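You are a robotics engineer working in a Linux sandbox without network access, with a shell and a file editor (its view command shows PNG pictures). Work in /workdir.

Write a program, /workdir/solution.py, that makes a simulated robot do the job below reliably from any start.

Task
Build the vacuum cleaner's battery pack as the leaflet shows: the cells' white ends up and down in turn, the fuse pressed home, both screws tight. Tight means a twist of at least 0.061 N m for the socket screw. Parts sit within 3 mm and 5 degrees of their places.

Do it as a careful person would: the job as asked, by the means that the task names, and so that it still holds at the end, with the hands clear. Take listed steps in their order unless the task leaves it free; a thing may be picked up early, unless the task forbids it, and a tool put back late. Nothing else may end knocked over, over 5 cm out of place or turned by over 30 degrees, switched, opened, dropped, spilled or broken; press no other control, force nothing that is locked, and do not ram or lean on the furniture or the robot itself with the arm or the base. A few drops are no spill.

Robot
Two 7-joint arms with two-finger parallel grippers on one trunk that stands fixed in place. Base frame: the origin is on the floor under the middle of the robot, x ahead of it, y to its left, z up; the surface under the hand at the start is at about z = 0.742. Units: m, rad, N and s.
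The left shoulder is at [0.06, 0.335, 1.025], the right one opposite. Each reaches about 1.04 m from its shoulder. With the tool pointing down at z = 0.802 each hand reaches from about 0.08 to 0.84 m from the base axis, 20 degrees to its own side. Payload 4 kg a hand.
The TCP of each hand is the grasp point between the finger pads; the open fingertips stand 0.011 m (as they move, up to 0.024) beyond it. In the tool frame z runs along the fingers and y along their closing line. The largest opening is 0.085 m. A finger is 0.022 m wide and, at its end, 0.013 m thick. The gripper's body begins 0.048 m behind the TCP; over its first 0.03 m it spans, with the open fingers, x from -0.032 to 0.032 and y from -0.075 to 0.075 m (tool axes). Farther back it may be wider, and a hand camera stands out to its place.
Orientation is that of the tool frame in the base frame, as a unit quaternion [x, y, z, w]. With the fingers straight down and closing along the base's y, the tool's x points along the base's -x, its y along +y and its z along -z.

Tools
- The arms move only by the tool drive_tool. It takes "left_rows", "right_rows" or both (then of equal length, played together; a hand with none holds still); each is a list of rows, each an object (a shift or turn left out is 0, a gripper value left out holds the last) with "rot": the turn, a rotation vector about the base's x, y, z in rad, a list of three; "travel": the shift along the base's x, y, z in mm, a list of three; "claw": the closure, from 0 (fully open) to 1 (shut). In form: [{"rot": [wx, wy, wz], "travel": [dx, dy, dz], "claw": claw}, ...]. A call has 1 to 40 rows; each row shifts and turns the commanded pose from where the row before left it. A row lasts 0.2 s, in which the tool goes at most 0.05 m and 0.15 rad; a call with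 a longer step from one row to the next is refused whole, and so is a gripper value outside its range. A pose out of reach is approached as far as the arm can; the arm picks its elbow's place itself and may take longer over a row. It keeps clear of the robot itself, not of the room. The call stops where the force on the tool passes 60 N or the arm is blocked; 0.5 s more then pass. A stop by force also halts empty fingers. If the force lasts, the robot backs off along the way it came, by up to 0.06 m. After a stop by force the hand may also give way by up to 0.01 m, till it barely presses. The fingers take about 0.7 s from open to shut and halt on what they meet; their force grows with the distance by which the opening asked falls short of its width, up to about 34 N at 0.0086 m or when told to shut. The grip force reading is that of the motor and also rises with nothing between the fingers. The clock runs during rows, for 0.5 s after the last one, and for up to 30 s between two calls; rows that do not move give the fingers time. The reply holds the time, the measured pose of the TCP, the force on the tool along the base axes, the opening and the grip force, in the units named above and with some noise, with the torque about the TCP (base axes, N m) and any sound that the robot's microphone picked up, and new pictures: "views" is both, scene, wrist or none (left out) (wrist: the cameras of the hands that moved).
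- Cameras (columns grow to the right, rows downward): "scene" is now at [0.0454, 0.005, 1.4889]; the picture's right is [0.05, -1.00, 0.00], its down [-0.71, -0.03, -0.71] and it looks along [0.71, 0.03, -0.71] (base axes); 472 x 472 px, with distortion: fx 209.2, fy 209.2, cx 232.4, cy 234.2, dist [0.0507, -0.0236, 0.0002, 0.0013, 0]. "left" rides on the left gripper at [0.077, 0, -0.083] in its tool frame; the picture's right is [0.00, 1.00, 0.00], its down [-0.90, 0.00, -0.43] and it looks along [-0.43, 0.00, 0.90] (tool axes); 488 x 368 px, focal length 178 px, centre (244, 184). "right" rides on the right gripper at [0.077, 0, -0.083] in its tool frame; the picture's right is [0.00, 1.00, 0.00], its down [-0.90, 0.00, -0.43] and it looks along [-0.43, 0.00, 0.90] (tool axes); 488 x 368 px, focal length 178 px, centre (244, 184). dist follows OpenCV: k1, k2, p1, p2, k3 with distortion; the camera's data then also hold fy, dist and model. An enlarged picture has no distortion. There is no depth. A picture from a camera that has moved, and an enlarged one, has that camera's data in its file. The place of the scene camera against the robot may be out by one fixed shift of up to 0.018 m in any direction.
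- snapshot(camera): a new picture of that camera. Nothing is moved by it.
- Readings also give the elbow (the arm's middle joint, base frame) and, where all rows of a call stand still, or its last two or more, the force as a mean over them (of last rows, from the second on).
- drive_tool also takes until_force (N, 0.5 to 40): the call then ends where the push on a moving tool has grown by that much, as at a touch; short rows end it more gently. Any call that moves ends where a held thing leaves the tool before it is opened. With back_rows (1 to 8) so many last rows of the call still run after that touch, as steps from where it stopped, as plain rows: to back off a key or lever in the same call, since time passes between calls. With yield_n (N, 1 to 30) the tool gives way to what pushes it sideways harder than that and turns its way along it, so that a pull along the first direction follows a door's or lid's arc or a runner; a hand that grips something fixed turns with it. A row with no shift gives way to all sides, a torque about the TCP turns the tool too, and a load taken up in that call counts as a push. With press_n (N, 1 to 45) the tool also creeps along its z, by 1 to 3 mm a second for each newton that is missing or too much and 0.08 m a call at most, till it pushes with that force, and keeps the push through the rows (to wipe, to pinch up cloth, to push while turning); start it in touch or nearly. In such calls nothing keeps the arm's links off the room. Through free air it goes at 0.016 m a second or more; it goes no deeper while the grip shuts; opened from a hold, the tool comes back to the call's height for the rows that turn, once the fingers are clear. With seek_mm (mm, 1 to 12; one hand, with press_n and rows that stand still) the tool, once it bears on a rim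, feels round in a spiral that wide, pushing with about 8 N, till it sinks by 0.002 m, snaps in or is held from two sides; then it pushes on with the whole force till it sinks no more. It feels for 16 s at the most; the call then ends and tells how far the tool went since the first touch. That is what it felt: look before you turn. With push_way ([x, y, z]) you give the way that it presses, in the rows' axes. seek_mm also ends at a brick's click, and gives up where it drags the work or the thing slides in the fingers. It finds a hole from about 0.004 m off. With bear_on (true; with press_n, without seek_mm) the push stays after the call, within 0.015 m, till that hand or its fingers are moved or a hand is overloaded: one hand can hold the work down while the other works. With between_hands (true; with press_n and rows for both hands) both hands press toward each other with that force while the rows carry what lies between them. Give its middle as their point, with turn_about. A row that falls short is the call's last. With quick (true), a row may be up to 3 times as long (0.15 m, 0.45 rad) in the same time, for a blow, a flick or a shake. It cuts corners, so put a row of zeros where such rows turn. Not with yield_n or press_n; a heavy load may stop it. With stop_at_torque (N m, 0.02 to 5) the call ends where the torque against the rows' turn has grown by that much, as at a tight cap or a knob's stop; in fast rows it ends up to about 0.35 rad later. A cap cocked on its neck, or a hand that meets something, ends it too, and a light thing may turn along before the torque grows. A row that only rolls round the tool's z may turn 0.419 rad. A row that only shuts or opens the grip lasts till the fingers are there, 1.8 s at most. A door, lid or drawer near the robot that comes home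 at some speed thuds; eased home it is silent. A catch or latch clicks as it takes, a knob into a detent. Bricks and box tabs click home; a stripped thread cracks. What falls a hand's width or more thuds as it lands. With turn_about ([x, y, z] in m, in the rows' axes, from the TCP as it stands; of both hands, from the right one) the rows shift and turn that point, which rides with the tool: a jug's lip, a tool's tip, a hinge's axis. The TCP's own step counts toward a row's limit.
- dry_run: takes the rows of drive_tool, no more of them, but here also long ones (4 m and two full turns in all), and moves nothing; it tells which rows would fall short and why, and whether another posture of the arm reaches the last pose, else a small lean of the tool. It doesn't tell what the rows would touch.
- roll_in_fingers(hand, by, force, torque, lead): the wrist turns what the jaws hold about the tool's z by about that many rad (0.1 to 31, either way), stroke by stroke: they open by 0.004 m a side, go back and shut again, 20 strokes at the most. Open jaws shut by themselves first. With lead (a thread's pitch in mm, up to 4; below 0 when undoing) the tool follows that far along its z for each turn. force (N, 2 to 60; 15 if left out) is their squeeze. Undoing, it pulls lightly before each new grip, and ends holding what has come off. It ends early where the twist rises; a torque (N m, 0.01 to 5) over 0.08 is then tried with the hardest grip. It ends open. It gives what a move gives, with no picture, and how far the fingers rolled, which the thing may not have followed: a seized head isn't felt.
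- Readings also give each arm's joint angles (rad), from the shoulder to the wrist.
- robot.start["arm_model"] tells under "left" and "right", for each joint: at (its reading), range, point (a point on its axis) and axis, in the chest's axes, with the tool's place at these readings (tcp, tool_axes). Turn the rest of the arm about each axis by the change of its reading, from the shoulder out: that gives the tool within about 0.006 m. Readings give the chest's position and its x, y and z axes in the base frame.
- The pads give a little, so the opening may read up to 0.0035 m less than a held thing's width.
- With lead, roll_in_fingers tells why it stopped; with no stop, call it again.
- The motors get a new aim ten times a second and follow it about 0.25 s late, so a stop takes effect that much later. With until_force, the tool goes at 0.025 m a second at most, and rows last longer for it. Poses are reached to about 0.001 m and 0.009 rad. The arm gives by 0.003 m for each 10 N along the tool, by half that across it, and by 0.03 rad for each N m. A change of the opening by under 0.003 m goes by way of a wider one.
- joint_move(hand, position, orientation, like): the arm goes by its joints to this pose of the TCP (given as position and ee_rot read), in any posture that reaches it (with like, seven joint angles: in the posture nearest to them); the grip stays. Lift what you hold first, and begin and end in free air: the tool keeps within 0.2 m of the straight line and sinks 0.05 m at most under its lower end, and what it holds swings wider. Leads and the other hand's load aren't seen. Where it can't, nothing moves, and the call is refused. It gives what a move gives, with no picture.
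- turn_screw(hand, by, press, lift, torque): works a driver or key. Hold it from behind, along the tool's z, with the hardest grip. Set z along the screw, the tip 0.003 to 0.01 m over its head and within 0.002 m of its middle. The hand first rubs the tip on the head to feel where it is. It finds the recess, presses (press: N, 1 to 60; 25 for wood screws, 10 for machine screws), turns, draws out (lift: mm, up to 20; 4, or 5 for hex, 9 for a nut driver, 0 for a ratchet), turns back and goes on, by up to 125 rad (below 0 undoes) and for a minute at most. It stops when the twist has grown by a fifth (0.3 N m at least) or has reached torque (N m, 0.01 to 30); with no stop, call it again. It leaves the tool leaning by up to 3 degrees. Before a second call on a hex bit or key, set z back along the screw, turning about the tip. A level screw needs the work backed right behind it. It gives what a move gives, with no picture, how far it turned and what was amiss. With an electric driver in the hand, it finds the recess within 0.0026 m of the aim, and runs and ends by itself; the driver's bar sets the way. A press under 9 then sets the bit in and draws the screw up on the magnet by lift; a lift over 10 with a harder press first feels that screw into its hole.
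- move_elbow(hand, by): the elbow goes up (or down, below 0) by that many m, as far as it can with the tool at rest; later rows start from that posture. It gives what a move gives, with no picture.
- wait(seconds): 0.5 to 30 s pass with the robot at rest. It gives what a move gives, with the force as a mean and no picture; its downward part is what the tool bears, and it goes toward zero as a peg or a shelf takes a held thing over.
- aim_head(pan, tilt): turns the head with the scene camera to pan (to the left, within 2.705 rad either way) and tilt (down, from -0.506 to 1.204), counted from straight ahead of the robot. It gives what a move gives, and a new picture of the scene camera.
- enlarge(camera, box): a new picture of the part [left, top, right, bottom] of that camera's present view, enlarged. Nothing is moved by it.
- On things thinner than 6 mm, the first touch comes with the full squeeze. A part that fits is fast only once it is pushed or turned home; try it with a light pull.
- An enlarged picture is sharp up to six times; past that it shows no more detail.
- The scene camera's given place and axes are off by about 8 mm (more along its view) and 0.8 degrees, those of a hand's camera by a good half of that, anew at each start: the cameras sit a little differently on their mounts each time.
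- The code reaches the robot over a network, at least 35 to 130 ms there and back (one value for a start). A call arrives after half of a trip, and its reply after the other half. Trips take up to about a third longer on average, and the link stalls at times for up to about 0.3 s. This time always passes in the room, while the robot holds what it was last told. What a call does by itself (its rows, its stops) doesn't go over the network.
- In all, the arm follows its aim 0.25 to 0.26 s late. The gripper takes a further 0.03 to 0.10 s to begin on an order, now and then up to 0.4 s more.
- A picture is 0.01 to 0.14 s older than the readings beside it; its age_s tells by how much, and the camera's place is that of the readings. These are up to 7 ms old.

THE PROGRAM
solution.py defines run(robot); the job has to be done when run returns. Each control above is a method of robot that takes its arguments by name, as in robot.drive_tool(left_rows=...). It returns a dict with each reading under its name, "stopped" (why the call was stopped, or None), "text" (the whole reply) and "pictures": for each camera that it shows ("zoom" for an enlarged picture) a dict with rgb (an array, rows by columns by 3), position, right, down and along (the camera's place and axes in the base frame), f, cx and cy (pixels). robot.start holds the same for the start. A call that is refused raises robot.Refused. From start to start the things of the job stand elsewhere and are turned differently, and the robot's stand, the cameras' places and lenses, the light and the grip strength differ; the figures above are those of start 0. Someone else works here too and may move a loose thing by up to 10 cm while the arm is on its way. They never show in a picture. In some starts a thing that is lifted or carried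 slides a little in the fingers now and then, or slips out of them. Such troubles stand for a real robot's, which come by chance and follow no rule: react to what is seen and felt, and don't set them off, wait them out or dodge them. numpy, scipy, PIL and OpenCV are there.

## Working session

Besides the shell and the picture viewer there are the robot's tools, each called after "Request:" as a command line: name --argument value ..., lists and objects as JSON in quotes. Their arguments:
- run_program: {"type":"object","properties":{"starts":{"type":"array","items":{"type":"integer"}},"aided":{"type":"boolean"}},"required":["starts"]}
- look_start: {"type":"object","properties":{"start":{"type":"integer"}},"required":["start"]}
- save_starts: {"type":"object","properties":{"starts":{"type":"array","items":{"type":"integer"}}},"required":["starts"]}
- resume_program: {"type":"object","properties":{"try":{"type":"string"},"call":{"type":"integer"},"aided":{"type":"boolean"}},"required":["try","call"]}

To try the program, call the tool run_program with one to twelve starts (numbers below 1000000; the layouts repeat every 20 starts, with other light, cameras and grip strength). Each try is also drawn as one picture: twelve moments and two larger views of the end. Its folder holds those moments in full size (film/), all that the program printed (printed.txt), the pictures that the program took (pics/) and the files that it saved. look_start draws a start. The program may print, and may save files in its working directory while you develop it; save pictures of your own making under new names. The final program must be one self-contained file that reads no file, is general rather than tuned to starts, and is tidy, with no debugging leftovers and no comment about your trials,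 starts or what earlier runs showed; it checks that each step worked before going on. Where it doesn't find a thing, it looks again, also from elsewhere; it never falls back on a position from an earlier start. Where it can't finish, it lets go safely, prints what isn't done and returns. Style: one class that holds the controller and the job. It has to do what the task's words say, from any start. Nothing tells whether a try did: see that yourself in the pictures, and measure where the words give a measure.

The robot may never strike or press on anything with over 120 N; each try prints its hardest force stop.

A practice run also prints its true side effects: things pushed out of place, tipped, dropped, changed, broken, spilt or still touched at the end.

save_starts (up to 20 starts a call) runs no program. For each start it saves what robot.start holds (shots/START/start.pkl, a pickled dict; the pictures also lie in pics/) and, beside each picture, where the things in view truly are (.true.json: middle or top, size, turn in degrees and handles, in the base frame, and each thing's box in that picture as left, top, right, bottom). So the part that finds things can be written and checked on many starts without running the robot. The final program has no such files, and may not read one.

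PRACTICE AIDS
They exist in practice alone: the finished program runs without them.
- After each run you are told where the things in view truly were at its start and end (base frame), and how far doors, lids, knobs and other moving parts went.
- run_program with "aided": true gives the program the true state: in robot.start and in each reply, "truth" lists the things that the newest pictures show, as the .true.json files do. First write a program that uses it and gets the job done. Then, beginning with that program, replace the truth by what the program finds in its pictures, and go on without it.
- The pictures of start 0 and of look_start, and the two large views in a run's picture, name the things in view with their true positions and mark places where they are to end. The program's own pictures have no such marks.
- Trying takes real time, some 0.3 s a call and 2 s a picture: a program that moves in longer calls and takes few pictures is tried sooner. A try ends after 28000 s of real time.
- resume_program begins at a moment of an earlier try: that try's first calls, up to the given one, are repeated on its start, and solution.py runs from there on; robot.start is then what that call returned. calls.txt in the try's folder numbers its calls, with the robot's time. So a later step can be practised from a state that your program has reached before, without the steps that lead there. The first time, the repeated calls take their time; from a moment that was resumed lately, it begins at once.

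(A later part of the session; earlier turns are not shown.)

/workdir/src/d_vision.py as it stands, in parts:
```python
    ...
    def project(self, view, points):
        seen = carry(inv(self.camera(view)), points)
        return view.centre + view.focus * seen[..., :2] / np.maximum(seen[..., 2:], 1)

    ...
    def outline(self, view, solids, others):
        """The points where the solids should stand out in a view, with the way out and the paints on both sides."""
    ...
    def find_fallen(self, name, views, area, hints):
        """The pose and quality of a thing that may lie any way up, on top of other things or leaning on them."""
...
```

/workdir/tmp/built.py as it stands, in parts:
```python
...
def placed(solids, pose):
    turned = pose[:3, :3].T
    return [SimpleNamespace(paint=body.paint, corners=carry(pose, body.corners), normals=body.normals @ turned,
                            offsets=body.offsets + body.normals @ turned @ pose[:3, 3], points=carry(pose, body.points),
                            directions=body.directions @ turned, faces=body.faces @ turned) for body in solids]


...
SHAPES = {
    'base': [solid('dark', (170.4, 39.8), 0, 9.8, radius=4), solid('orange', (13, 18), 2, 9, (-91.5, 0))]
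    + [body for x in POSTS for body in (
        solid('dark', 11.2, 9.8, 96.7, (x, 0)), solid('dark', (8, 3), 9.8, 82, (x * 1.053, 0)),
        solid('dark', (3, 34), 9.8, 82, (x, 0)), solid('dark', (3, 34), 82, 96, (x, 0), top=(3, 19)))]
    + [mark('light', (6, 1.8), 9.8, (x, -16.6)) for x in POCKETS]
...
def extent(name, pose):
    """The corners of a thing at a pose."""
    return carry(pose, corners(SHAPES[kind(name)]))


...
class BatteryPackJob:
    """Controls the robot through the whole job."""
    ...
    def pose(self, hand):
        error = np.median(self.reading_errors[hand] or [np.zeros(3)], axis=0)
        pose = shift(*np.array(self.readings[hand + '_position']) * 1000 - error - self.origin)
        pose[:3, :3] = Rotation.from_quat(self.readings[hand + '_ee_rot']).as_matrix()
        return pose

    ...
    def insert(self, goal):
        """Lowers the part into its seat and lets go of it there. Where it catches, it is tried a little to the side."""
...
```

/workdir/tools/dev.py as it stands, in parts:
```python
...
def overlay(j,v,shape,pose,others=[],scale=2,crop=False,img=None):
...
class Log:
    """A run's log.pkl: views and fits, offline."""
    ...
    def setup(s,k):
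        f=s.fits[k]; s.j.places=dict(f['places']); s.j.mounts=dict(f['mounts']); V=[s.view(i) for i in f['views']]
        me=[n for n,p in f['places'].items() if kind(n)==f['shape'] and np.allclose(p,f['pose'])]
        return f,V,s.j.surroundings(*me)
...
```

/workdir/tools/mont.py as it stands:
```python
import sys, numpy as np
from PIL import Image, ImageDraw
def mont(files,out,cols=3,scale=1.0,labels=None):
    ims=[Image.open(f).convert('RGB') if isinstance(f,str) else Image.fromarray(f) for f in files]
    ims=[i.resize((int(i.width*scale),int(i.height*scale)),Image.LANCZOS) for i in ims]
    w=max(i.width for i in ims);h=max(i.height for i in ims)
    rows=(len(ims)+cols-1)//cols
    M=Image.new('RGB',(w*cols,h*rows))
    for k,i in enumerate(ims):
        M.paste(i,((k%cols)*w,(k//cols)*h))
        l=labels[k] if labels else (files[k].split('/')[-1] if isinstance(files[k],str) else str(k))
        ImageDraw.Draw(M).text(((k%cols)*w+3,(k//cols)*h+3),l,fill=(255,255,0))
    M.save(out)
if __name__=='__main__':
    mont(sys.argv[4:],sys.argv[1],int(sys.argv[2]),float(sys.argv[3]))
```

```bash
cd /workdir; for s in 2; do echo "=== $s"; grep -vE "find |fit .* (survey|find_base)" runs/024_start$s/log.txt | cut -c1-230; done
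```

```text
=== 2
[0 t=0 r=0] VARIANT 0
[0 t=0 r=0] STEP survey work area
[33 t=90 r=132]   fit 3 recognise hood q=0.96 d [-0.   0.1 -0. ] [ 0. -0.  0.] err [ 0.4  0.6 -0.5] foot -0.1 tilt 0.1/0
[46 t=158 r=249]   fit 4 recognise board q=0.92 d [-0.  -0.2 -0. ] [ 0.   0.  -0.1] err [-0.3 -0.5 -0.2] foot -0.1 tilt 0.1/0
[46 t=158 r=417] CYCLE hood
[46 t=158 r=418]   plan hood -0.54 left 1 left 1 ()
[50 t=199 r=445]   fit 5 pick hood q=0.96 d [ 0.3 -0.3 -0. ] [0.  0.  0.1] err [ 0.7  0.3 -0.5] foot -0.1 tilt 0.1/0
[53 t=204 r=449]   grip hood left 1 39.9 [-0.3, 0.7, 0.0]
[58 t=209 r=461]   fit 6 measure_hold hood q=0.99 d [ 1.  -0.1  4.9] [-0.1 -0.1  0.1] err [-0.3 -0.4 -0.5] foot 0.2 tilt 0.5/0
[59 t=212 r=463] ASIDE hood
[59 t=212 r=467]   plan hood -0.14 left 1 left 1 ()
[61 t=222 r=477]   feel set_aside True [ 1.2 -0.5 12.2] [-0.3, 0.3, 1.1]
[63 t=224 r=480] RESULT hood ok 0 
[63 t=224 r=480] CYCLE lower carrier
[63 t=224 r=481]   plan lower carrier 0.96 right 0 right 0 ()
[68 t=235 r=491]   fit 7 pick lower carrier q=0.61 d [-0.5  0.5 -0. ] [-0.  -0.  -0.1] err [-0.   0.3  0.4] foot -0.1 tilt 0.0/0
[78 t=244 r=498]   grip lower carrier right 0 24.8 [-0.5, -0.6, 0.2]
[83 t=250 r=506]   fit 8 measure_hold lower carrier q=0.64 d [ 0.6 -0.  -0.5] [-0.  -0.4  0.2] err [-0.   0.6  0.2] foot 0.2 tilt 0.4/0
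[83 t=250 r=507]   fit 9 measure_hold lower carrier q=0.45 d [-3.3 -0.8  1.3] [1.  0.6 0.1] err [ 1.   4.3 -7.6] foot -8.0 tilt 1.1/0
[83 t=250 r=507]   fit 10 measure_hold lower carrier q=0.38 d [3.1 0.4 0.2] [ 1.5 -5.1 -0.4] err [-0.5 -2.   5.4] foot -0.1 tilt 5.2/0
[83 t=250 r=507]   fit 11 measure_hold lower carrier q=0.64 d [-4.4 -0.  -0.6] [ 0.  -0.4  0.2] err [-0.   0.6  0.2] foot 0.2 tilt 0.4/0
[83 t=250 r=507]   fit 12 measure_hold lower carrier q=0.64 d [ 5.5  0.  -0.5] [-0.  -0.3  0.2] err [-0.   0.6  0.2] foot 0.2 tilt 0.4/0
[83 t=250 r=507]   fit 13 measure_hold lower carrier q=0.42 d [-0.3 -1.  -3.9] [0.9 1.3 0.4] err [ 1.2  1.  -9.5] foot -10.5 tilt 1.4/0
[83 t=250 r=508]   fit 14 measure_hold lower carrier q=0.34 d [-2.  -0.9  0.7] [3.3 2.9 0.1] err [  2.2   1.9 -20. ] foot -23.4 tilt 4.2/0
[84 t=252 r=510] DROP lower carrier [444.3   4.1 119.1]
[84 t=255 r=512]   EXC wait drive the lower carrier has slipped out of the right hand
[84 t=255 r=512] SETBACK the lower carrier has slipped out of the right hand
[84 t=255 r=512] RECOVER ('lower carrier', 'right', 0)
[101 t=293 r=555]   fit 15 recognise lower carrier q=0.47 d [ 0.3 -0.1  0. ] [ 0.  -0.   0.1] err [12.6 18.7 -8.5] foot -6.0 tilt 0.0/3
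[101 t=293 r=598]   fallen 16 lower carrier q=0.90 [483.4  -7.3  18.8] [ -0.    0.5 -10. ] err [ 0.2 -0.2 -2.7] foot -1.0 tilt 177.4/3 43s
[101 t=293 r=599]   plan lower carrier 244.52 left 108 right 1 ()
[101 t=293 r=599]   plan lower carrier 244.52 left 108 right 1 ('hood',)
[101 t=293 r=600]   plan lower carrier 244.52 left 108 right 1 ('board',)
[101 t=293 r=600]   plan lower carrier 244.52 left 108 right 1 ('upper carrier',)
[101 t=293 r=601]   plan lower carrier 223.48 left 109 left 109 ()
[101 t=293 r=601] SETBACK there is no way to handle the lower carrier
[101 t=293 r=601] RECOVER ('lower carrier', 'right', 0)
[117 t=357 r=656]   fit 17 recognise lower carrier q=0.96 d [ 0.2 -0.3  0. ] [0.  0.  0.2] err [-0.1 -0.1 -2.7] foot -1.0 tilt 177.4/3
[117 t=357 r=679]   fallen 18 lower carrier q=0.97 [483.5  -8.   21.4] [ 0.1  2.1 -9.8] err [-0.8 -0.3  0.1] foot -0.8 tilt 167.6/3 22s
[117 t=357 r=679]   plan lower carrier 220.14 left 108 right 1 ()
[117 t=357 r=680]   plan lower carrier 220.14 left 108 right 1 ('hood',)
[117 t=357 r=681]   plan lower carrier 220.14 left 108 right 1 ('board',)
[117 t=357 r=681]   plan lower carrier 220.14 left 108 right 1 ('upper carrier',)
[117 t=357 r=682]   plan lower carrier 199.2 left 109 left 109 ()
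[117 t=357 r=682] SETBACK there is no way to handle the lower carrier
[117 t=357 r=682] RECOVER ('lower carrier', 'right', 0)
[133 t=415 r=733]   fit 19 recognise lower carrier q=0.98 d [ 0.  -0.2 -0. ] [-0. -0. -0.] err [-0.8 -0.3  0. ] foot -0.8 tilt 167.6/3
[133 t=415 r=752]   fallen 20 lower carrier q=0.97 [483.   -7.3  20.9] [  0.2   0.4 -10. ] err [-0.3 -0.3 -0.6] foot 0.1 tilt 177.4/3 19s
[133 t=415 r=753]   plan lower carrier 70.06 left 108 right 1 ()
[133 t=415 r=753]   plan lower carrier 70.06 left 108 right 1 ('hood',)
[133 t=415 r=754]   plan lower carrier 70.06 left 108 right 1 ('board',)
[133 t=415 r=754]   plan lower carrier 70.06 left 108 right 1 ('upper carrier',)
[133 t=415 r=755]   plan lower carrier 48.99 left 109 left 109 ()
[137 t=448 r=778]   fit 21 pick lower carrier q=0.95 d [-0.2  0.2  0. ] [-0.  0.  0.] err [-0.5 -0.  -0.6] foot 0.1 tilt 177.4/3
[144 t=456 r=785]   grip lower carrier left 108 24.8 [0.5, -0.8, -0.5]
[152 t=470 r=805]   fit 22 measure_hold lower carrier q=0.13 d [ 1.3 -0.1  4.5] [ 0.2  4.7 -0.2] err [ 0.5 -5.5 -1.7] foot -2.0 tilt 84.5/96
[152 t=470 r=805]   fit 23 measure_hold lower carrier q=0.19 d [ 0.1 -0.4 12.2] [ 2.2 -1.5  1. ] err [ -0.6 -14.8  -2.8] foot -2.9 tilt 78.2/96
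[152 t=470 r=806]   fit 24 measure_hold lower carrier q=0.11 d [ 2.3 -0.   9.6] [ 0.1  3.2 -0.2] err [ 0.5 -3.5 -2.2] foot -2.5 tilt 83.0/96
[152 t=470 r=806]   fit 25 measure_hold lower carrier q=0.12 d [-1.6 -0.   6.3] [ 0.2 -0.6 -0.3] err [ 0.5 -3.2 -4.2] foot -4.2 tilt 79.2/96
[152 t=470 r=806]   fit 26 measure_hold lower carrier q=0.12 d [-0.   0.   3.2] [ 0.  -0.3 -0.2] err [ 0.6 -1.8  4.7] foot 4.6 tilt 79.5/96
[152 t=470 r=806]   fit 27 measure_hold lower carrier q=0.20 d [-0.4 -0.3  9.8] [ 1.2 -4.1  0.9] err [ -0.6 -17.7  -2.5] foot -2.2 tilt 75.7/96
[152 t=470 r=806]   fit 28 measure_hold lower carrier q=0.22 d [ 0.  -0.1  9.5] [ 0.2 -6.8  1. ] err [ -0.6 -21.5  -2.8] foot -2.1 tilt 73.0/96
[152 t=470 r=806] SETBACK the lower carrier does not lie in the fingers as it should
[152 t=470 r=806] RESULT lower carrier FAILED 3 
[155 t=476 r=811] ASIDE lower carrier
[155 t=476 r=812]   plan lower carrier 9.02 left 108 left 108 ()
[158 t=486 r=824]   feel set_aside True [-0.4  0.8 17. ] [0.4, 0.1, -0.1]
[160 t=488 r=826] CYCLE upper carrier
[160 t=488 r=827]   plan upper carrier 1.87 left 0 left 0 ()
[164 t=497 r=835]   fit 29 pick upper carrier q=0.86 d [ 0.2 -0.5  0. ] [ 0.  -0.  -0.2] err [-0.2  0.3  0.5] foot -0.1 tilt 0.0/0
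[172 t=504 r=842]   grip upper carrier left 0 25.0 [-0.5, 0.0, -0.2]
[174 t=507 r=846] DROP upper carrier [429.1  75.2 176.9]
[174 t=510 r=847]   EXC wait drive the upper carrier has slipped out of the left hand
[174 t=510 r=847] SETBACK the upper carrier has slipped out of the left hand
[174 t=510 r=847] RECOVER ('upper carrier', 'left', 0)
[190 t=554 r=902]   fit 30 recognise upper carrier q=0.63 d [ 2.3 -1.3  0. ] [ 0.  -0.   2.5] err [ 0.6  0.4 -6.5] foot -0.0 tilt 0.0/8
[190 t=554 r=1006]   fallen 31 upper carrier q=0.70 [428.6 115.2   7.4] [ 0.8  0.3 10. ] err [-0.3 -0.1  0.9] foot 1.9 tilt 4.9/8 104s
[190 t=554 r=1006]   plan upper carrier 6.01 left 20 left 20 ()
[194 t=591 r=1028]   fit 32 pick upper carrier q=0.82 d [0.2 0.1 0. ] [-0. -0. -0.] err [-0.2  0.   0.9] foot 1.9 tilt 4.9/8
[201 t=598 r=1033]   grip upper carrier left 20 25.1 [0.0, -0.2, 1.5]
[207 t=604 r=1043]   fit 33 measure_hold upper carrier q=0.81 d [-1.  -0.   1.7] [-3.4 -0.5  0. ] err [ 0.5  0.2 -0.1] foot 0.1 tilt 3.2/5
[207 t=604 r=1043]   fit 34 measure_hold upper carrier q=0.81 d [-0.9 -0.4 -4.3] [-3.4 -0.5  0.1] err [ 0.5  0.2 -0.1] foot 0.2 tilt 3.2/5
[207 t=604 r=1043]   fit 35 measure_hold upper carrier q=0.66 d [-1.4  0.   5.4] [-2.7 -3.6  0.2] err [0.2 0.3 3. ] foot 0.0 tilt 4.4/5
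[207 t=604 r=1044]   fit 36 measure_hold upper carrier q=0.81 d [-6.  -0.   1.7] [-3.4 -0.6  0. ] err [ 0.5  0.2 -0.1] foot 0.1 tilt 3.3/5
[207 t=604 r=1044]   fit 37 measure_hold upper carrier q=0.81 d [ 4.  -0.   1.8] [-3.4 -0.5  0. ] err [ 0.5  0.2 -0.1] foot 0.1 tilt 3.3/5
[207 t=604 r=1044]   fit 38 measure_hold upper carrier q=0.60 d [ -1.2  -0.6 -10.2] [-2.8 -1.6  0.1] err [ 0.5 -0.4 -0.9] foot -1.7 tilt 3.1/5
[207 t=604 r=1044]   fit 39 measure_hold upper carrier q=0.28 d [-4.   0.5 -7.2] [-1.2  2.9 -0.9] err [  1.7  -2.  -11. ] foot -12.9 tilt 3.1/5
[208 t=607 r=1046] ASIDE upper carrier
[208 t=607 r=1048]   plan upper carrier 2.25 left 20 left 20 ()
[210 t=617 r=1059]   feel set_aside True [ 0.9 -0.1 11.9] [-0.1, -0.4, -0.1]
[212 t=619 r=1061] RESULT upper carrier ok 1 
[212 t=619 r=1061] CYCLE hood
[212 t=619 r=1062]   plan hood -0.38 left 1 left 1 ()
[215 t=625 r=1068]   fit 40 pick hood q=0.98 d [ 1.  -0.2 -0. ] [0.  0.  0.5] err [ 0.2 -0.  -0.5] foot -0.0 tilt 0.0/0
[226 t=636 r=1077]   grip hood left 1 40.2 [-1.3, -0.8, 1.0]
[231 t=642 r=1085]   fit 41 measure_hold hood q=0.98 d [ 0.5 -0.   9.5] [-0.1  0.1  0.1] err [-0.2 -0.1 -0.5] foot -0.2 tilt 0.1/0
[232 t=644 r=1087] DROP hood [444.5   4.4 118.9]
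[232 t=646 r=1089]   EXC wait drive the hood has slipped out of the left hand
[232 t=646 r=1089] SETBACK the hood has slipped out of the left hand
[232 t=646 r=1089] RECOVER ('hood', 'left', 1)
[248 t=684 r=1127]   fit 42 recognise hood q=0.41 d [-1.3 -1.7  0. ] [0.  0.  0.2] err [ -0.1   0.3 -10. ] foot -8.0 tilt 90.0/89
[248 t=684 r=1151]   fallen 43 hood q=0.97 [495.1 -22.1  27.9] [ 0.2 10.   0.3] err [-0.2 -0.2 -0.7] foot -1.2 tilt 88.2/89 24s
[248 t=684 r=1152]   plan hood 209.67 left 179 right 0 ()
[248 t=684 r=1152]   plan hood 209.67 left 179 right 0 ('board',)
[248 t=684 r=1153]   plan hood 209.67 left 179 right 0 ('upper carrier',)
[248 t=684 r=1155]   plan hood 185.99 left 178 left 178 ()
[248 t=684 r=1155] SETBACK there is no way to handle the hood
[248 t=684 r=1155] RECOVER ('hood', 'left', 1)
[264 t=750 r=1206]   fit 44 recognise hood q=0.96 d [0. 0. 0.] [-0. -0.  0.] err [-0.4 -0.3 -0.6] foot -1.2 tilt 88.2/89
[264 t=750 r=1232]   fallen 45 hood q=0.97 [494.9 -22.2  28. ] [ 0.1 10.   0.3] err [-0.4 -0.3 -0.6] foot -0.9 tilt 88.2/89 26s
[264 t=750 r=1233]   plan hood 209.66 left 179 right 0 ()
[264 t=750 r=1233]   plan hood 209.66 left 179 right 0 ('board',)
[264 t=750 r=1234]   plan hood 209.66 left 179 right 0 ('upper carrier',)
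[264 t=750 r=1235]   plan hood 186.04 left 178 left 178 ()
[264 t=750 r=1235] SETBACK there is no way to handle the hood
[264 t=750 r=1235] RECOVER ('hood', 'left', 1)
[280 t=816 r=1297]   fit 46 recognise hood q=0.96 d [ 0.1 -0.1  0. ] [ 0. -0. -0.] err [-0.4 -0.4 -0.6] foot -0.9 tilt 88.2/89
[280 t=816 r=1322]   fallen 47 hood q=0.97 [494.8 -22.3  28. ] [ 0.1 10.   0.3] err [-0.4 -0.3 -0.6] foot -0.9 tilt 88.1/89 25s
[280 t=816 r=1323]   plan hood 209.67 left 179 right 0 ()
[280 t=816 r=1323]   plan hood 209.67 left 179 right 0 ('board',)
[280 t=816 r=1323]   plan hood 209.67 left 179 right 0 ('upper carrier',)
[280 t=816 r=1324]   plan hood 186.06 left 178 left 178 ()
[280 t=816 r=1324] SETBACK there is no way to handle the hood
[280 t=816 r=1324] RESULT hood FAILED 3 
[284 t=848 r=1344] CYCLE upper carrier
[284 t=848 r=1344]   plan upper carrier 1.43 left 0 left 0 ()
[288 t=856 r=1352]   fit 48 pick upper carrier q=0.83 d [ 1.2 -0.4 -0. ] [ 0.  -0.   0.3] err [ 0.4 -0.2  0.5] foot -0.0 tilt 0.0/0
[296 t=864 r=1358]   grip upper carrier left 0 25.0 [-0.1, 0.1, -0.7]
[297 t=865 r=1360]   EXC drive_tool drive the upper carrier has slipped out of the left hand
[297 t=865 r=1360] SETBACK the upper carrier has slipped out of the left hand
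[297 t=865 r=1360] RECOVER ('upper carrier', 'left', 0)
[313 t=906 r=1406]   fit 49 recognise upper carrier q=0.76 d [-0.1  0.   0. ] [ 0.  -0.  -0.1] err [-0.3  0.3  0.6] foot 0.0 tilt 0.2/0
[313 t=906 r=1489]   fallen 50 upper carrier q=0.76 [395.8 180.3   0. ] [-0. -0. 10.] err [-0.2  0.3  0.5] foot 0.0 tilt 0.0/0 83s
[313 t=906 r=1489]   plan upper carrier 3.99 left 20 left 20 ()
[317 t=944 r=1509]   fit 51 pick upper carrier q=0.79 d [-0.1 -0.2 -0. ] [ 0.  -0.  -0.1] err [-0.4  0.1  0.5] foot -0.0 tilt 0.0/0
[321 t=949 r=1513]   grip upper carrier left 20 24.8 [-0.4, 0.2, 0.1]
[327 t=957 r=1524]   fit 52 measure_hold upper carrier q=0.86 d [0.1 0.1 0.5] [ 0.1 -0.2  0.1] err [ 0.3 -0.1 -0.1] foot 0.0 tilt 0.4/0
[328 t=960 r=1527] ASIDE upper carrier
[328 t=960 r=1528]   plan upper carrier 1.95 left 20 left 20 ()
[330 t=968 r=1538]   feel set_aside True [ 0.7  0.8 11.8] [-0.2, 0.0, 0.2]
[332 t=970 r=1540] RESULT upper carrier ok 1 
[332 t=970 r=1540] CYCLE board
[332 t=970 r=1540]   plan board 377.18 right 0 right 0 ()
[332 t=970 r=1540]   plan board 3.82 right 1 right 1 ('hood',)
[332 t=970 r=1540]   plan board 377.18 right 0 right 0 ('upper carrier',)
[332 t=970 r=1541]   plan board 377.13 right 1 right 1 ()
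[332 t=970 r=1541] ASIDE hood
[332 t=970 r=1542]   plan hood 186.86 left 179 left 179 ()
[337 t=985 r=1555]   fit 53 pick hood q=0.93 d [1.9 1.  0. ] [-0.  -0.  -0.2] err [ 1.4  0.6 -0.5] foot -0.9 tilt 88.1/89
[348 t=995 r=1567]   grip hood left 179 2.1 [-0.9, -0.6, 1.5]
[351 t=1004 r=1579]   feel set_aside True [-1.7 -0.6 11.8] [-0.7, 0.9, 0.0]
[353 t=1006 r=1581]   plan board 3.82 right 1 right 1 ()
[357 t=1017 r=1591]   fit 54 pick board q=0.97 d [ 0.   0.2 -0. ] [ 0.  0. -0.] err [-0.3 -0.3 -0.2] foot -0.1 tilt 0.1/0
[363 t=1023 r=1596]   grip board right 1 12.1 [-0.5, -0.3, -0.4]
[366 t=1038 r=1615] DROP board [550.7  -8.4 178.4]
[366 t=1041 r=1617]   EXC wait drive the board has slipped out of the right hand
[366 t=1041 r=1617] SETBACK the board has slipped out of the right hand
[366 t=1041 r=1617] RECOVER ('board', 'right', 1)
[383 t=1084 r=1664]   fit 55 recognise board q=0.24 d [ 0.1  0.1 -0. ] [-0.   0.   0.1] err [3.  2.1 6.8] foot 15.0 tilt 0.0/103
[383 t=1084 r=1713]   fallen 56 board q=0.39 [663.1 215.   20.3] [ 0.1  2.2 -9.8] err [113.1 229.1   4.6] foot 11.2 tilt 167.6/103 49s
[412 t=1205 r=1842]   fit 57 recognise board q=0.28 d [-0.4 -0.4 -0. ] [ 0.  -0.  -0.1] err [ 2.7  1.2 -6.6] foot 1.6 tilt 180.0/103
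[412 t=1205 r=1894]   fallen 58 board q=0.56 [546.5 -16.7  11.7] [-0.  -9.8 -1.9] err [-0.6 -0.1 -0.2] foot 1.7 tilt 100.9/103 52s
[412 t=1205 r=1894]   plan board inf ()
[412 t=1205 r=1894]   plan board inf ('hood',)
[412 t=1205 r=1894]   plan board inf ('upper carrier',)
[412 t=1205 r=1895]   plan board inf ()
[412 t=1205 r=1895] SETBACK there is no way to handle the board
[412 t=1205 r=1895] RECOVER ('board', 'right', 1)
[428 t=1275 r=1948]   fit 59 recognise board q=0.55 d [ 0.1 -0.1  0. ] [-0. -0. -0.] err [-0.4 -0.1 -0.2] foot 1.7 tilt 100.9/103
[428 t=1275 r=2001]   fallen 60 board q=0.55 [546.7 -16.7  11.9] [ 0.  -9.8 -1.8] err [-0.4 -0.1  0.1] foot 1.9 tilt 100.1/103 53s
[428 t=1275 r=2001]   plan board inf ()
[428 t=1275 r=2001]   plan board inf ('hood',)
[428 t=1275 r=2001]   plan board inf ('upper carrier',)
[428 t=1275 r=2002]   plan board inf ()
[428 t=1275 r=2002] SETBACK there is no way to handle the board
[428 t=1275 r=2002] RECOVER ('board', 'right', 1)
[444 t=1345 r=2056]   fit 61 recognise board q=0.59 d [-0.1  0.1 -0. ] [-0.  0. -0.] err [-0.4 -0.2  0.1] foot 1.9 tilt 100.1/103
[444 t=1345 r=2108]   fallen 62 board q=0.59 [546.7 -16.8  11.1] [ 0.  -9.8 -1.8] err [-0.4 -0.2 -0.8] foot 1.1 tilt 100.5/103 51s
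[444 t=1345 r=2108]   plan board inf ()
[444 t=1345 r=2108]   plan board inf ('hood',)
[444 t=1345 r=2108]   plan board inf ('upper carrier',)
[444 t=1345 r=2109]   plan board inf ()
[444 t=1345 r=2109] SETBACK there is no way to handle the board
[444 t=1345 r=2109] RESULT board FAILED 3 
[448 t=1379 r=2125] END
```

```bash
cd /workdir/tmp; cat u2.py; cat > x1.py <<'E'
import sys; sys.path.insert(0,'../tools')
from dev import *
L=Log('024_start2')
ims=[]
for k in (16,43,58):
    f,V,O=L.setup(k)
    for v in V: ims.append(overlay(L.j,v,f['shape'],f['result'],O,scale=2,crop=True))
im=np.vstack([np.hstack(ims[i*4:i*4+4]) for i in range(3)])
cv2.imwrite('a.png',im[...,::-1])
E
python x1.py
```

```text
import sys; sys.path.insert(0,'/workdir/tools')
from dev import *
ims=[];lab=[]
for a in sys.argv[1:]:
    run,ks=a.split(':'); g=Log(run)
    for k in map(int,ks.split(',')):
        o=g.show(k,crop=True); ims+=o; lab+=[f'{run} {k} q={g.fits[k]["q"]:.2f}']*len(o)
mont(ims,"/workdir/tmp/a.png",int(os.environ.get("C",4)),float(os.environ.get("S",.8)),lab)
```

View /workdir/tmp/a.png

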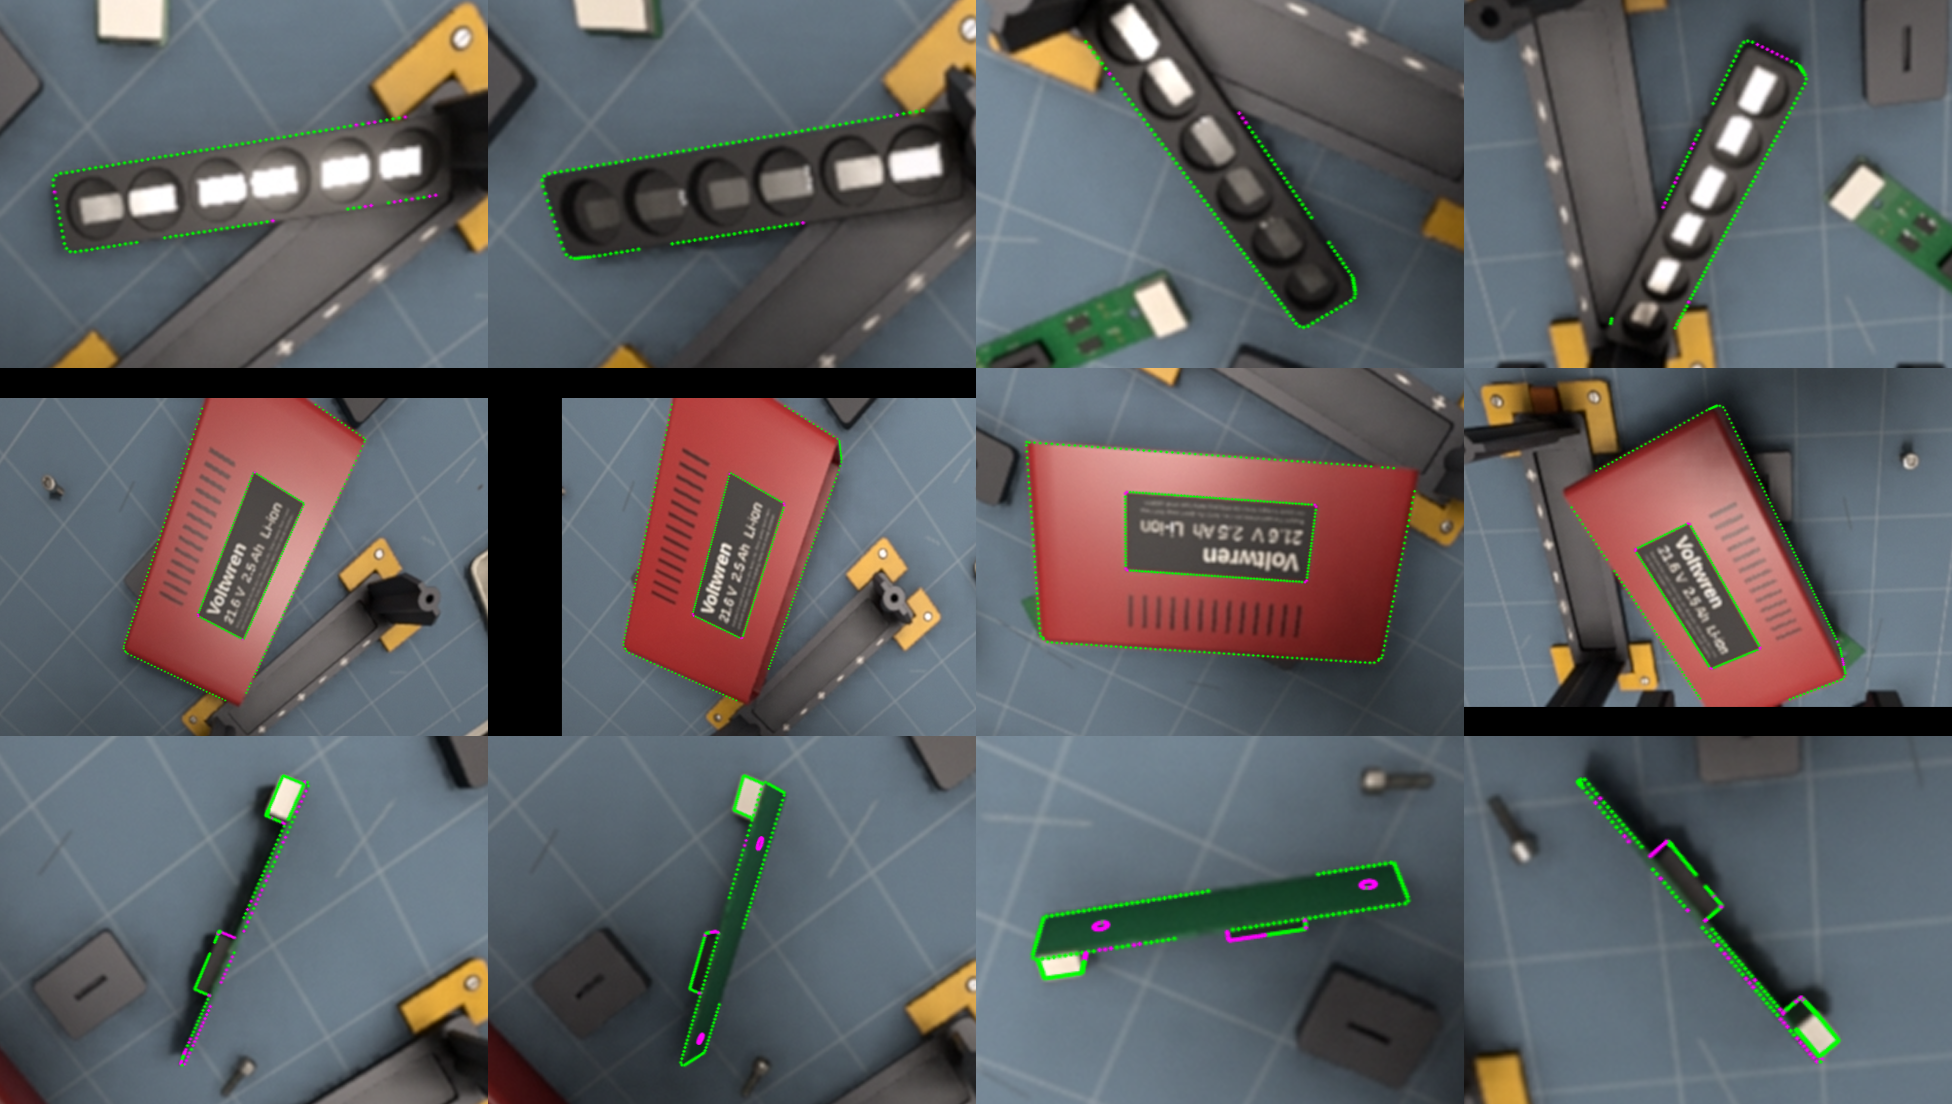

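```bash
cd /workdir/tmp; cat w1.py; cat w3.py; cat > x2.py <<'E'
import sys; sys.path.insert(0,'../tools')
from dev import *
L=Log(sys.argv[1]); k=int(sys.argv[2])
f,V,O=L.setup(k); j=L.j
fit=BatteryPackJob.fit
def spy(shape,pose,views,others,slack,*a):
    P,q=fit(j,shape,pose,views,others,slack,*a)
    c=sum(len(j.outline(v,placed(SHAPES[shape],P),others+v.hands)[0]) for v in views)
    print(pose[:3,3],pose[2,:3],'->',P[:3,3],P[2,:3],round(q,2),c,round((q-.45)*c)); return P,q
j.fit=spy
print(j.find_fallen(f['name'],V,f['area'],f['hints']))
E
python x2.py 024_start2 16
```

```text
import sys; sys.path.insert(0,'/workdir/tools')
from dev import *
def versus(shape,pose,truth):
    c=carry(pose,corners(SHAPES[shape])); l=corners(SHAPES[shape]); m=carry(pose,(l.min(0)+l.max(0))/2)
    T=[x for x in truth if x['name']==NAMES.get(shape)]
    if not T: return ''
    x=min(T,key=lambda x:norm(np.array(x['centre'])*1000-[0,0,742]-m))
    return f"err {m-(np.array(x['centre'])*1000-[0,0,742])} foot {c[:,2].min():.1f}/{x['foot_top_z'][0]*1000-742:.0f} top {c[:,2].max():.1f}/{x['foot_top_z'][1]*1000-742:.0f} tilt {np.degrees(np.arccos(np.clip(pose[2,2],-1,1))):.1f}/{x['tilt']}"
CASES=[('023_start36',4,'lower carrier'),('023_start36',5,'lower carrier'),('023_start36',28,'upper carrier'),('023_start36',39,'hood'),('023_start36',41,'hood'),('023_start36',51,'screw 1'),('023_start36',53,'screw 1'),('023_start36',69,'driver'),('023_start21',4,'lower carrier'),('023_start21',15,'cell 1')]
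if __name__=='__main__':
    g=Log('023_start21')
    for k,f in enumerate(g.fits):
        if f['who']=='pick' and f['shape'] in('screw','driver'): print(k,f['shape'],f['views'],round(f['q'],2))
    for run,k,name in CASES:
        g=Log(run); f,_,_=g.setup(k); V=[g.view(f['views'][0]-i) for i in (2,1)]; j=g.j; shape=kind(name)
        area=f['pose'][:2,3]+[[-170,-170],[170,170]]; others=j.surroundings(name)
        t=time.time(); print(run,k,name,[x for x in f['truth'] if x['name']==NAMES[shape]][0])
        for rest in ANY_WAY[shape]:
            for rise in (0,14,35):
                C=j.candidates(shape,V,j.masks(V,[b for b in others if b.corners[:,2].max()>rise+3]),area,{shape:[shift(z=rise)@rest]})
                P,q=j.fit(shape,C[0][1],V,others,TILTED)
                print('  ',rest[2,:3],rise,f'score {C[0][0]:.2f} {C[1][0]:.2f} q {q:.2f}',versus(shape,P,f['truth']))
        print(time.time()-t)
from w1 import *
for run,k,name in CASES[int(sys.argv[1])::2]+[('023_start21',46,'screw 1'),('023_start21',64,'driver')][int(sys.argv[1])::2]:
    g=Log(run); f,_,_=g.setup(k); V=[g.view(f['views'][0]-i) for i in (2,1)]; j=g.j; shape=kind(name)
    t=time.time(); area=f['pose'][:2,3]+NEARBY
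    P,q=j.find(name,V,area,ANY_WAY)[0]; print(run,k,name,f'level q {q:.2f}',versus(shape,P,f['truth']),round(time.time()-t))
    P,q=j.find_fallen(name,V,area,[P]); print('     ',f'fallen q {q:.2f}',versus(shape,P,f['truth']),P[2,:3],P[:3,2],round(time.time()-t),flush=True)
[495.59  11.67   0.03] [ 0. -0.  1.] -> [493.99  11.15   5.95] [0.01 0.09 1.  ] 0.55 2840 283
[444.63   4.18   0.22] [-0.    0.01  1.  ] -> [445.59   4.3   10.62] [ 0.08 -0.04  1.  ] 0.19 2338 -603
[445.26   5.2    4.1 ] [ 0. -0.  1.] -> [445.41   4.12  13.12] [ 0.03 -0.08  1.  ] 0.19 2341 -613
[575.31 -38.2    0.  ] [0. 0. 1.] -> [582.45 -39.56  -4.8 ] [ 0.1  -0.24  0.96] 0.28 2063 -361
[497.31  17.8    0.  ] [0. 0. 1.] -> [496.79  12.17   0.29] [ 0.06 -0.17  0.98] 0.47 2640 43
[503.31  25.8   13.03] [ 0.  0. -1.] -> [504.66  26.69  18.58] [ 0.01 -0.04 -1.  ] 0.4 591 -28
[545.31  45.8   13.03] [ 0.  0. -1.] -> [548.54  48.22  15.07] [-0.03  0.07 -1.  ] 0.17 589 -167
[511.12  14.86  12.45] [0. 1. 0.] -> [513.13  20.91  26.93] [-0.17  0.96 -0.21] 0.2 651 -160
[499.47  22.69  12.45] [0. 1. 0.] -> [504.68  27.63   7.21] [0.   1.   0.04] 0.31 678 -92
[495.31  15.8   14.  ] [0. 0. 1.] -> [494.14  11.03   6.22] [-0.    0.03  1.  ] 0.54 2816 256
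[567.31 -34.2   14.  ] [0. 0. 1.] -> [572.83 -32.31   0.23] [-0.08 -0.27  0.96] 0.26 2328 -445
[471.31 -22.2   27.03] [ 0.  0. -1.] -> [478.64 -14.96  19.12] [-0.02 -0.05 -1.  ] 0.57 409 49
[497.31  19.8   27.03] [ 0.  0. -1.] -> [494.09   9.76  18.82] [ 0.   -0.04 -1.  ] 0.41 528 -21
[499.12  -1.14  26.45] [0. 1. 0.] -> [500.64  -0.44  21.61] [ 0.02  0.99 -0.15] 0.42 577 -20
[487.47   6.69  26.45] [0. 1. 0.] -> [486.97   4.    28.08] [-0.04  0.98  0.2 ] 0.32 543 -72
[497.31  25.8   40.  ] [0. 0. 1.] -> [498.88  23.7   31.03] [-0.   -0.02  1.  ] 0.25 2902 -570
[371.31 119.8   40.  ] [0. 0. 1.] -> [363.61 127.3   35.72] [0.   0.43 0.9 ] 0.27 1513 -272
[469.31 -20.2   53.03] [ 0.  0. -1.] -> [472.21 -13.03  30.2 ] [-0.11  0.2  -0.97] 0.21 414 -100
[529.31 -86.2   53.03] [ 0.  0. -1.] -> [531.6  -89.65  53.07] [ 0.06  0.22 -0.97] 0.23 389 -85
[529.76 -81.31  52.45] [0. 1. 0.] -> [530.17 -85.02  50.36] [-0.05  0.95 -0.31] 0.15 403 -120
[518.8  -80.5   52.45] [0. 1. 0.] -> [523.72 -84.11  54.92] [ 0.08  0.97 -0.21] 0.19 400 -102
[517.31 -72.2   72.  ] [0. 0. 1.] -> [521.12 -74.87  65.4 ] [-0.14 -0.29  0.95] 0.15 1836 -551
[ 527.31 -112.2    72.  ] [0. 0. 1.] -> [ 525.17 -111.67   80.49] [ 0.04 -0.42  0.91] 0.15 944 -283
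[465.31 -18.2   85.03] [ 0.  0. -1.] -> [468.8  -16.33  73.84] [-0.03 -0.02 -1.  ] 0.17 383 -108
[517.31 -70.2   85.03] [ 0.  0. -1.] -> [521.99 -77.18  77.02] [ 0.09  0.22 -0.97] 0.17 402 -112
[510.88 -61.19  84.45] [0. 1. 0.] -> [510.62 -57.19  90.95] [-0.07  0.98  0.18] 0.17 443 -125
[519.81 -64.62  84.45] [0. 1. 0.] -> [522.88 -68.86  79.1 ] [-0.06  0.97 -0.23] 0.18 432 -118
[478.  -14.8   6.1] [-0.02  0.05  1.  ] -> [478.73 -12.56  12.07] [-0.03  0.16  0.99] 0.33 2685 -313
[478.  -14.8   6.1] [ 0.02 -0.05  1.  ] -> [478.73 -12.56  12.07] [ 0.03 -0.16  0.99] 0.33 2685 -313
[478.64 -14.96  19.12] [-0.02 -0.05 -1.  ] -> [483.41  -7.39  18.7 ] [ 0.01 -0.05 -1.  ] 0.89 448 197
[478.64 -14.96  19.12] [ 0.02  0.05 -1.  ] -> [483.41  -7.39  18.7 ] [-0.01  0.05 -1.  ] 0.89 448 197
[473.1  -11.5   18.85] [-0.02  1.   -0.05] -> [478.17  -5.27  17.01] [ 0.02  0.79 -0.61] 0.79 451 151
[484.12 -18.42  18.22] [0.02 1.   0.05] -> [486.36 -13.58  15.07] [-0.02  0.89  0.46] 0.37 2699 -219
[483.19  -7.21  12.71] [ 0.01 -0.05 -1.  ] -> [483.43  -7.4   18.59] [ 0.01 -0.05 -1.  ] 0.89 448 197
[483.64  -7.58  24.7 ] [ 0.01 -0.05 -1.  ] -> [483.43  -7.36  18.77] [ 0.   -0.05 -1.  ] 0.89 448 198
[480.13  -5.34  18.3 ] [ 0.01  0.25 -0.97] -> [480.54  -6.07  25.97] [-0.08  0.29 -0.95] 0.83 443 169
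[486.66  -9.41  17.94] [ 0.01 -0.34 -0.94] -> [483.42  -7.39  18.71] [ 0.01 -0.05 -1.  ] 0.89 448 198
[482.59  -8.71  18.6 ] [ 0.13 -0.05 -0.99] -> [483.42  -7.4   18.64] [ 0.01 -0.05 -1.  ] 0.89 448 197
[484.23  -6.07  18.62] [-0.11 -0.05 -0.99] -> [483.44  -7.35  18.72] [ 0.   -0.05 -1.  ] 0.89 448 198
[482.93  -6.98  13.03] [ 0.  0. -1.] -> [485.11  -5.31  13.04] [ 0. -0. -1.] 0.78 453 148
(array([[  0.53,   0.85,  -0.04, 483.43],
       [  0.85,  -0.53,   0.03,  -7.36],
       [  0.  ,  -0.05,  -1.  ,  18.77],
       [  0.  ,   0.  ,   0.  ,   1.  ]]), np.float64(0.8915765799300424))
```

```bash
cd /workdir/tmp; cat > x1.py <<'E'
import sys; sys.path.insert(0,'../tools')
from dev import *
ims=[]
for r,k in (('024_start5',12),('024_start5',30),('024_start2',58)):
    L=Log(r); f,V,O=L.setup(k)
    for v in V:
        uv=L.j.project(v,extent(f['shape'],f['result'])); c=(uv.min(0)+uv.max(0))/2; r=max(np.ptp(uv,axis=0)/[1.33,1])*.6+10
        ims.append(cv2.warpAffine(v.rgb,np.array([[184/r,0,244-c[0]*184/r],[0,184/r,184-c[1]*184/r]]),(488,368),flags=cv2.INTER_CUBIC))
im=np.vstack([np.hstack(ims[i*4:i*4+4]) for i in range(3)])
cv2.imwrite('a.png',im[...,::-1])
E
python x1.py
```

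```text
(no output)
```

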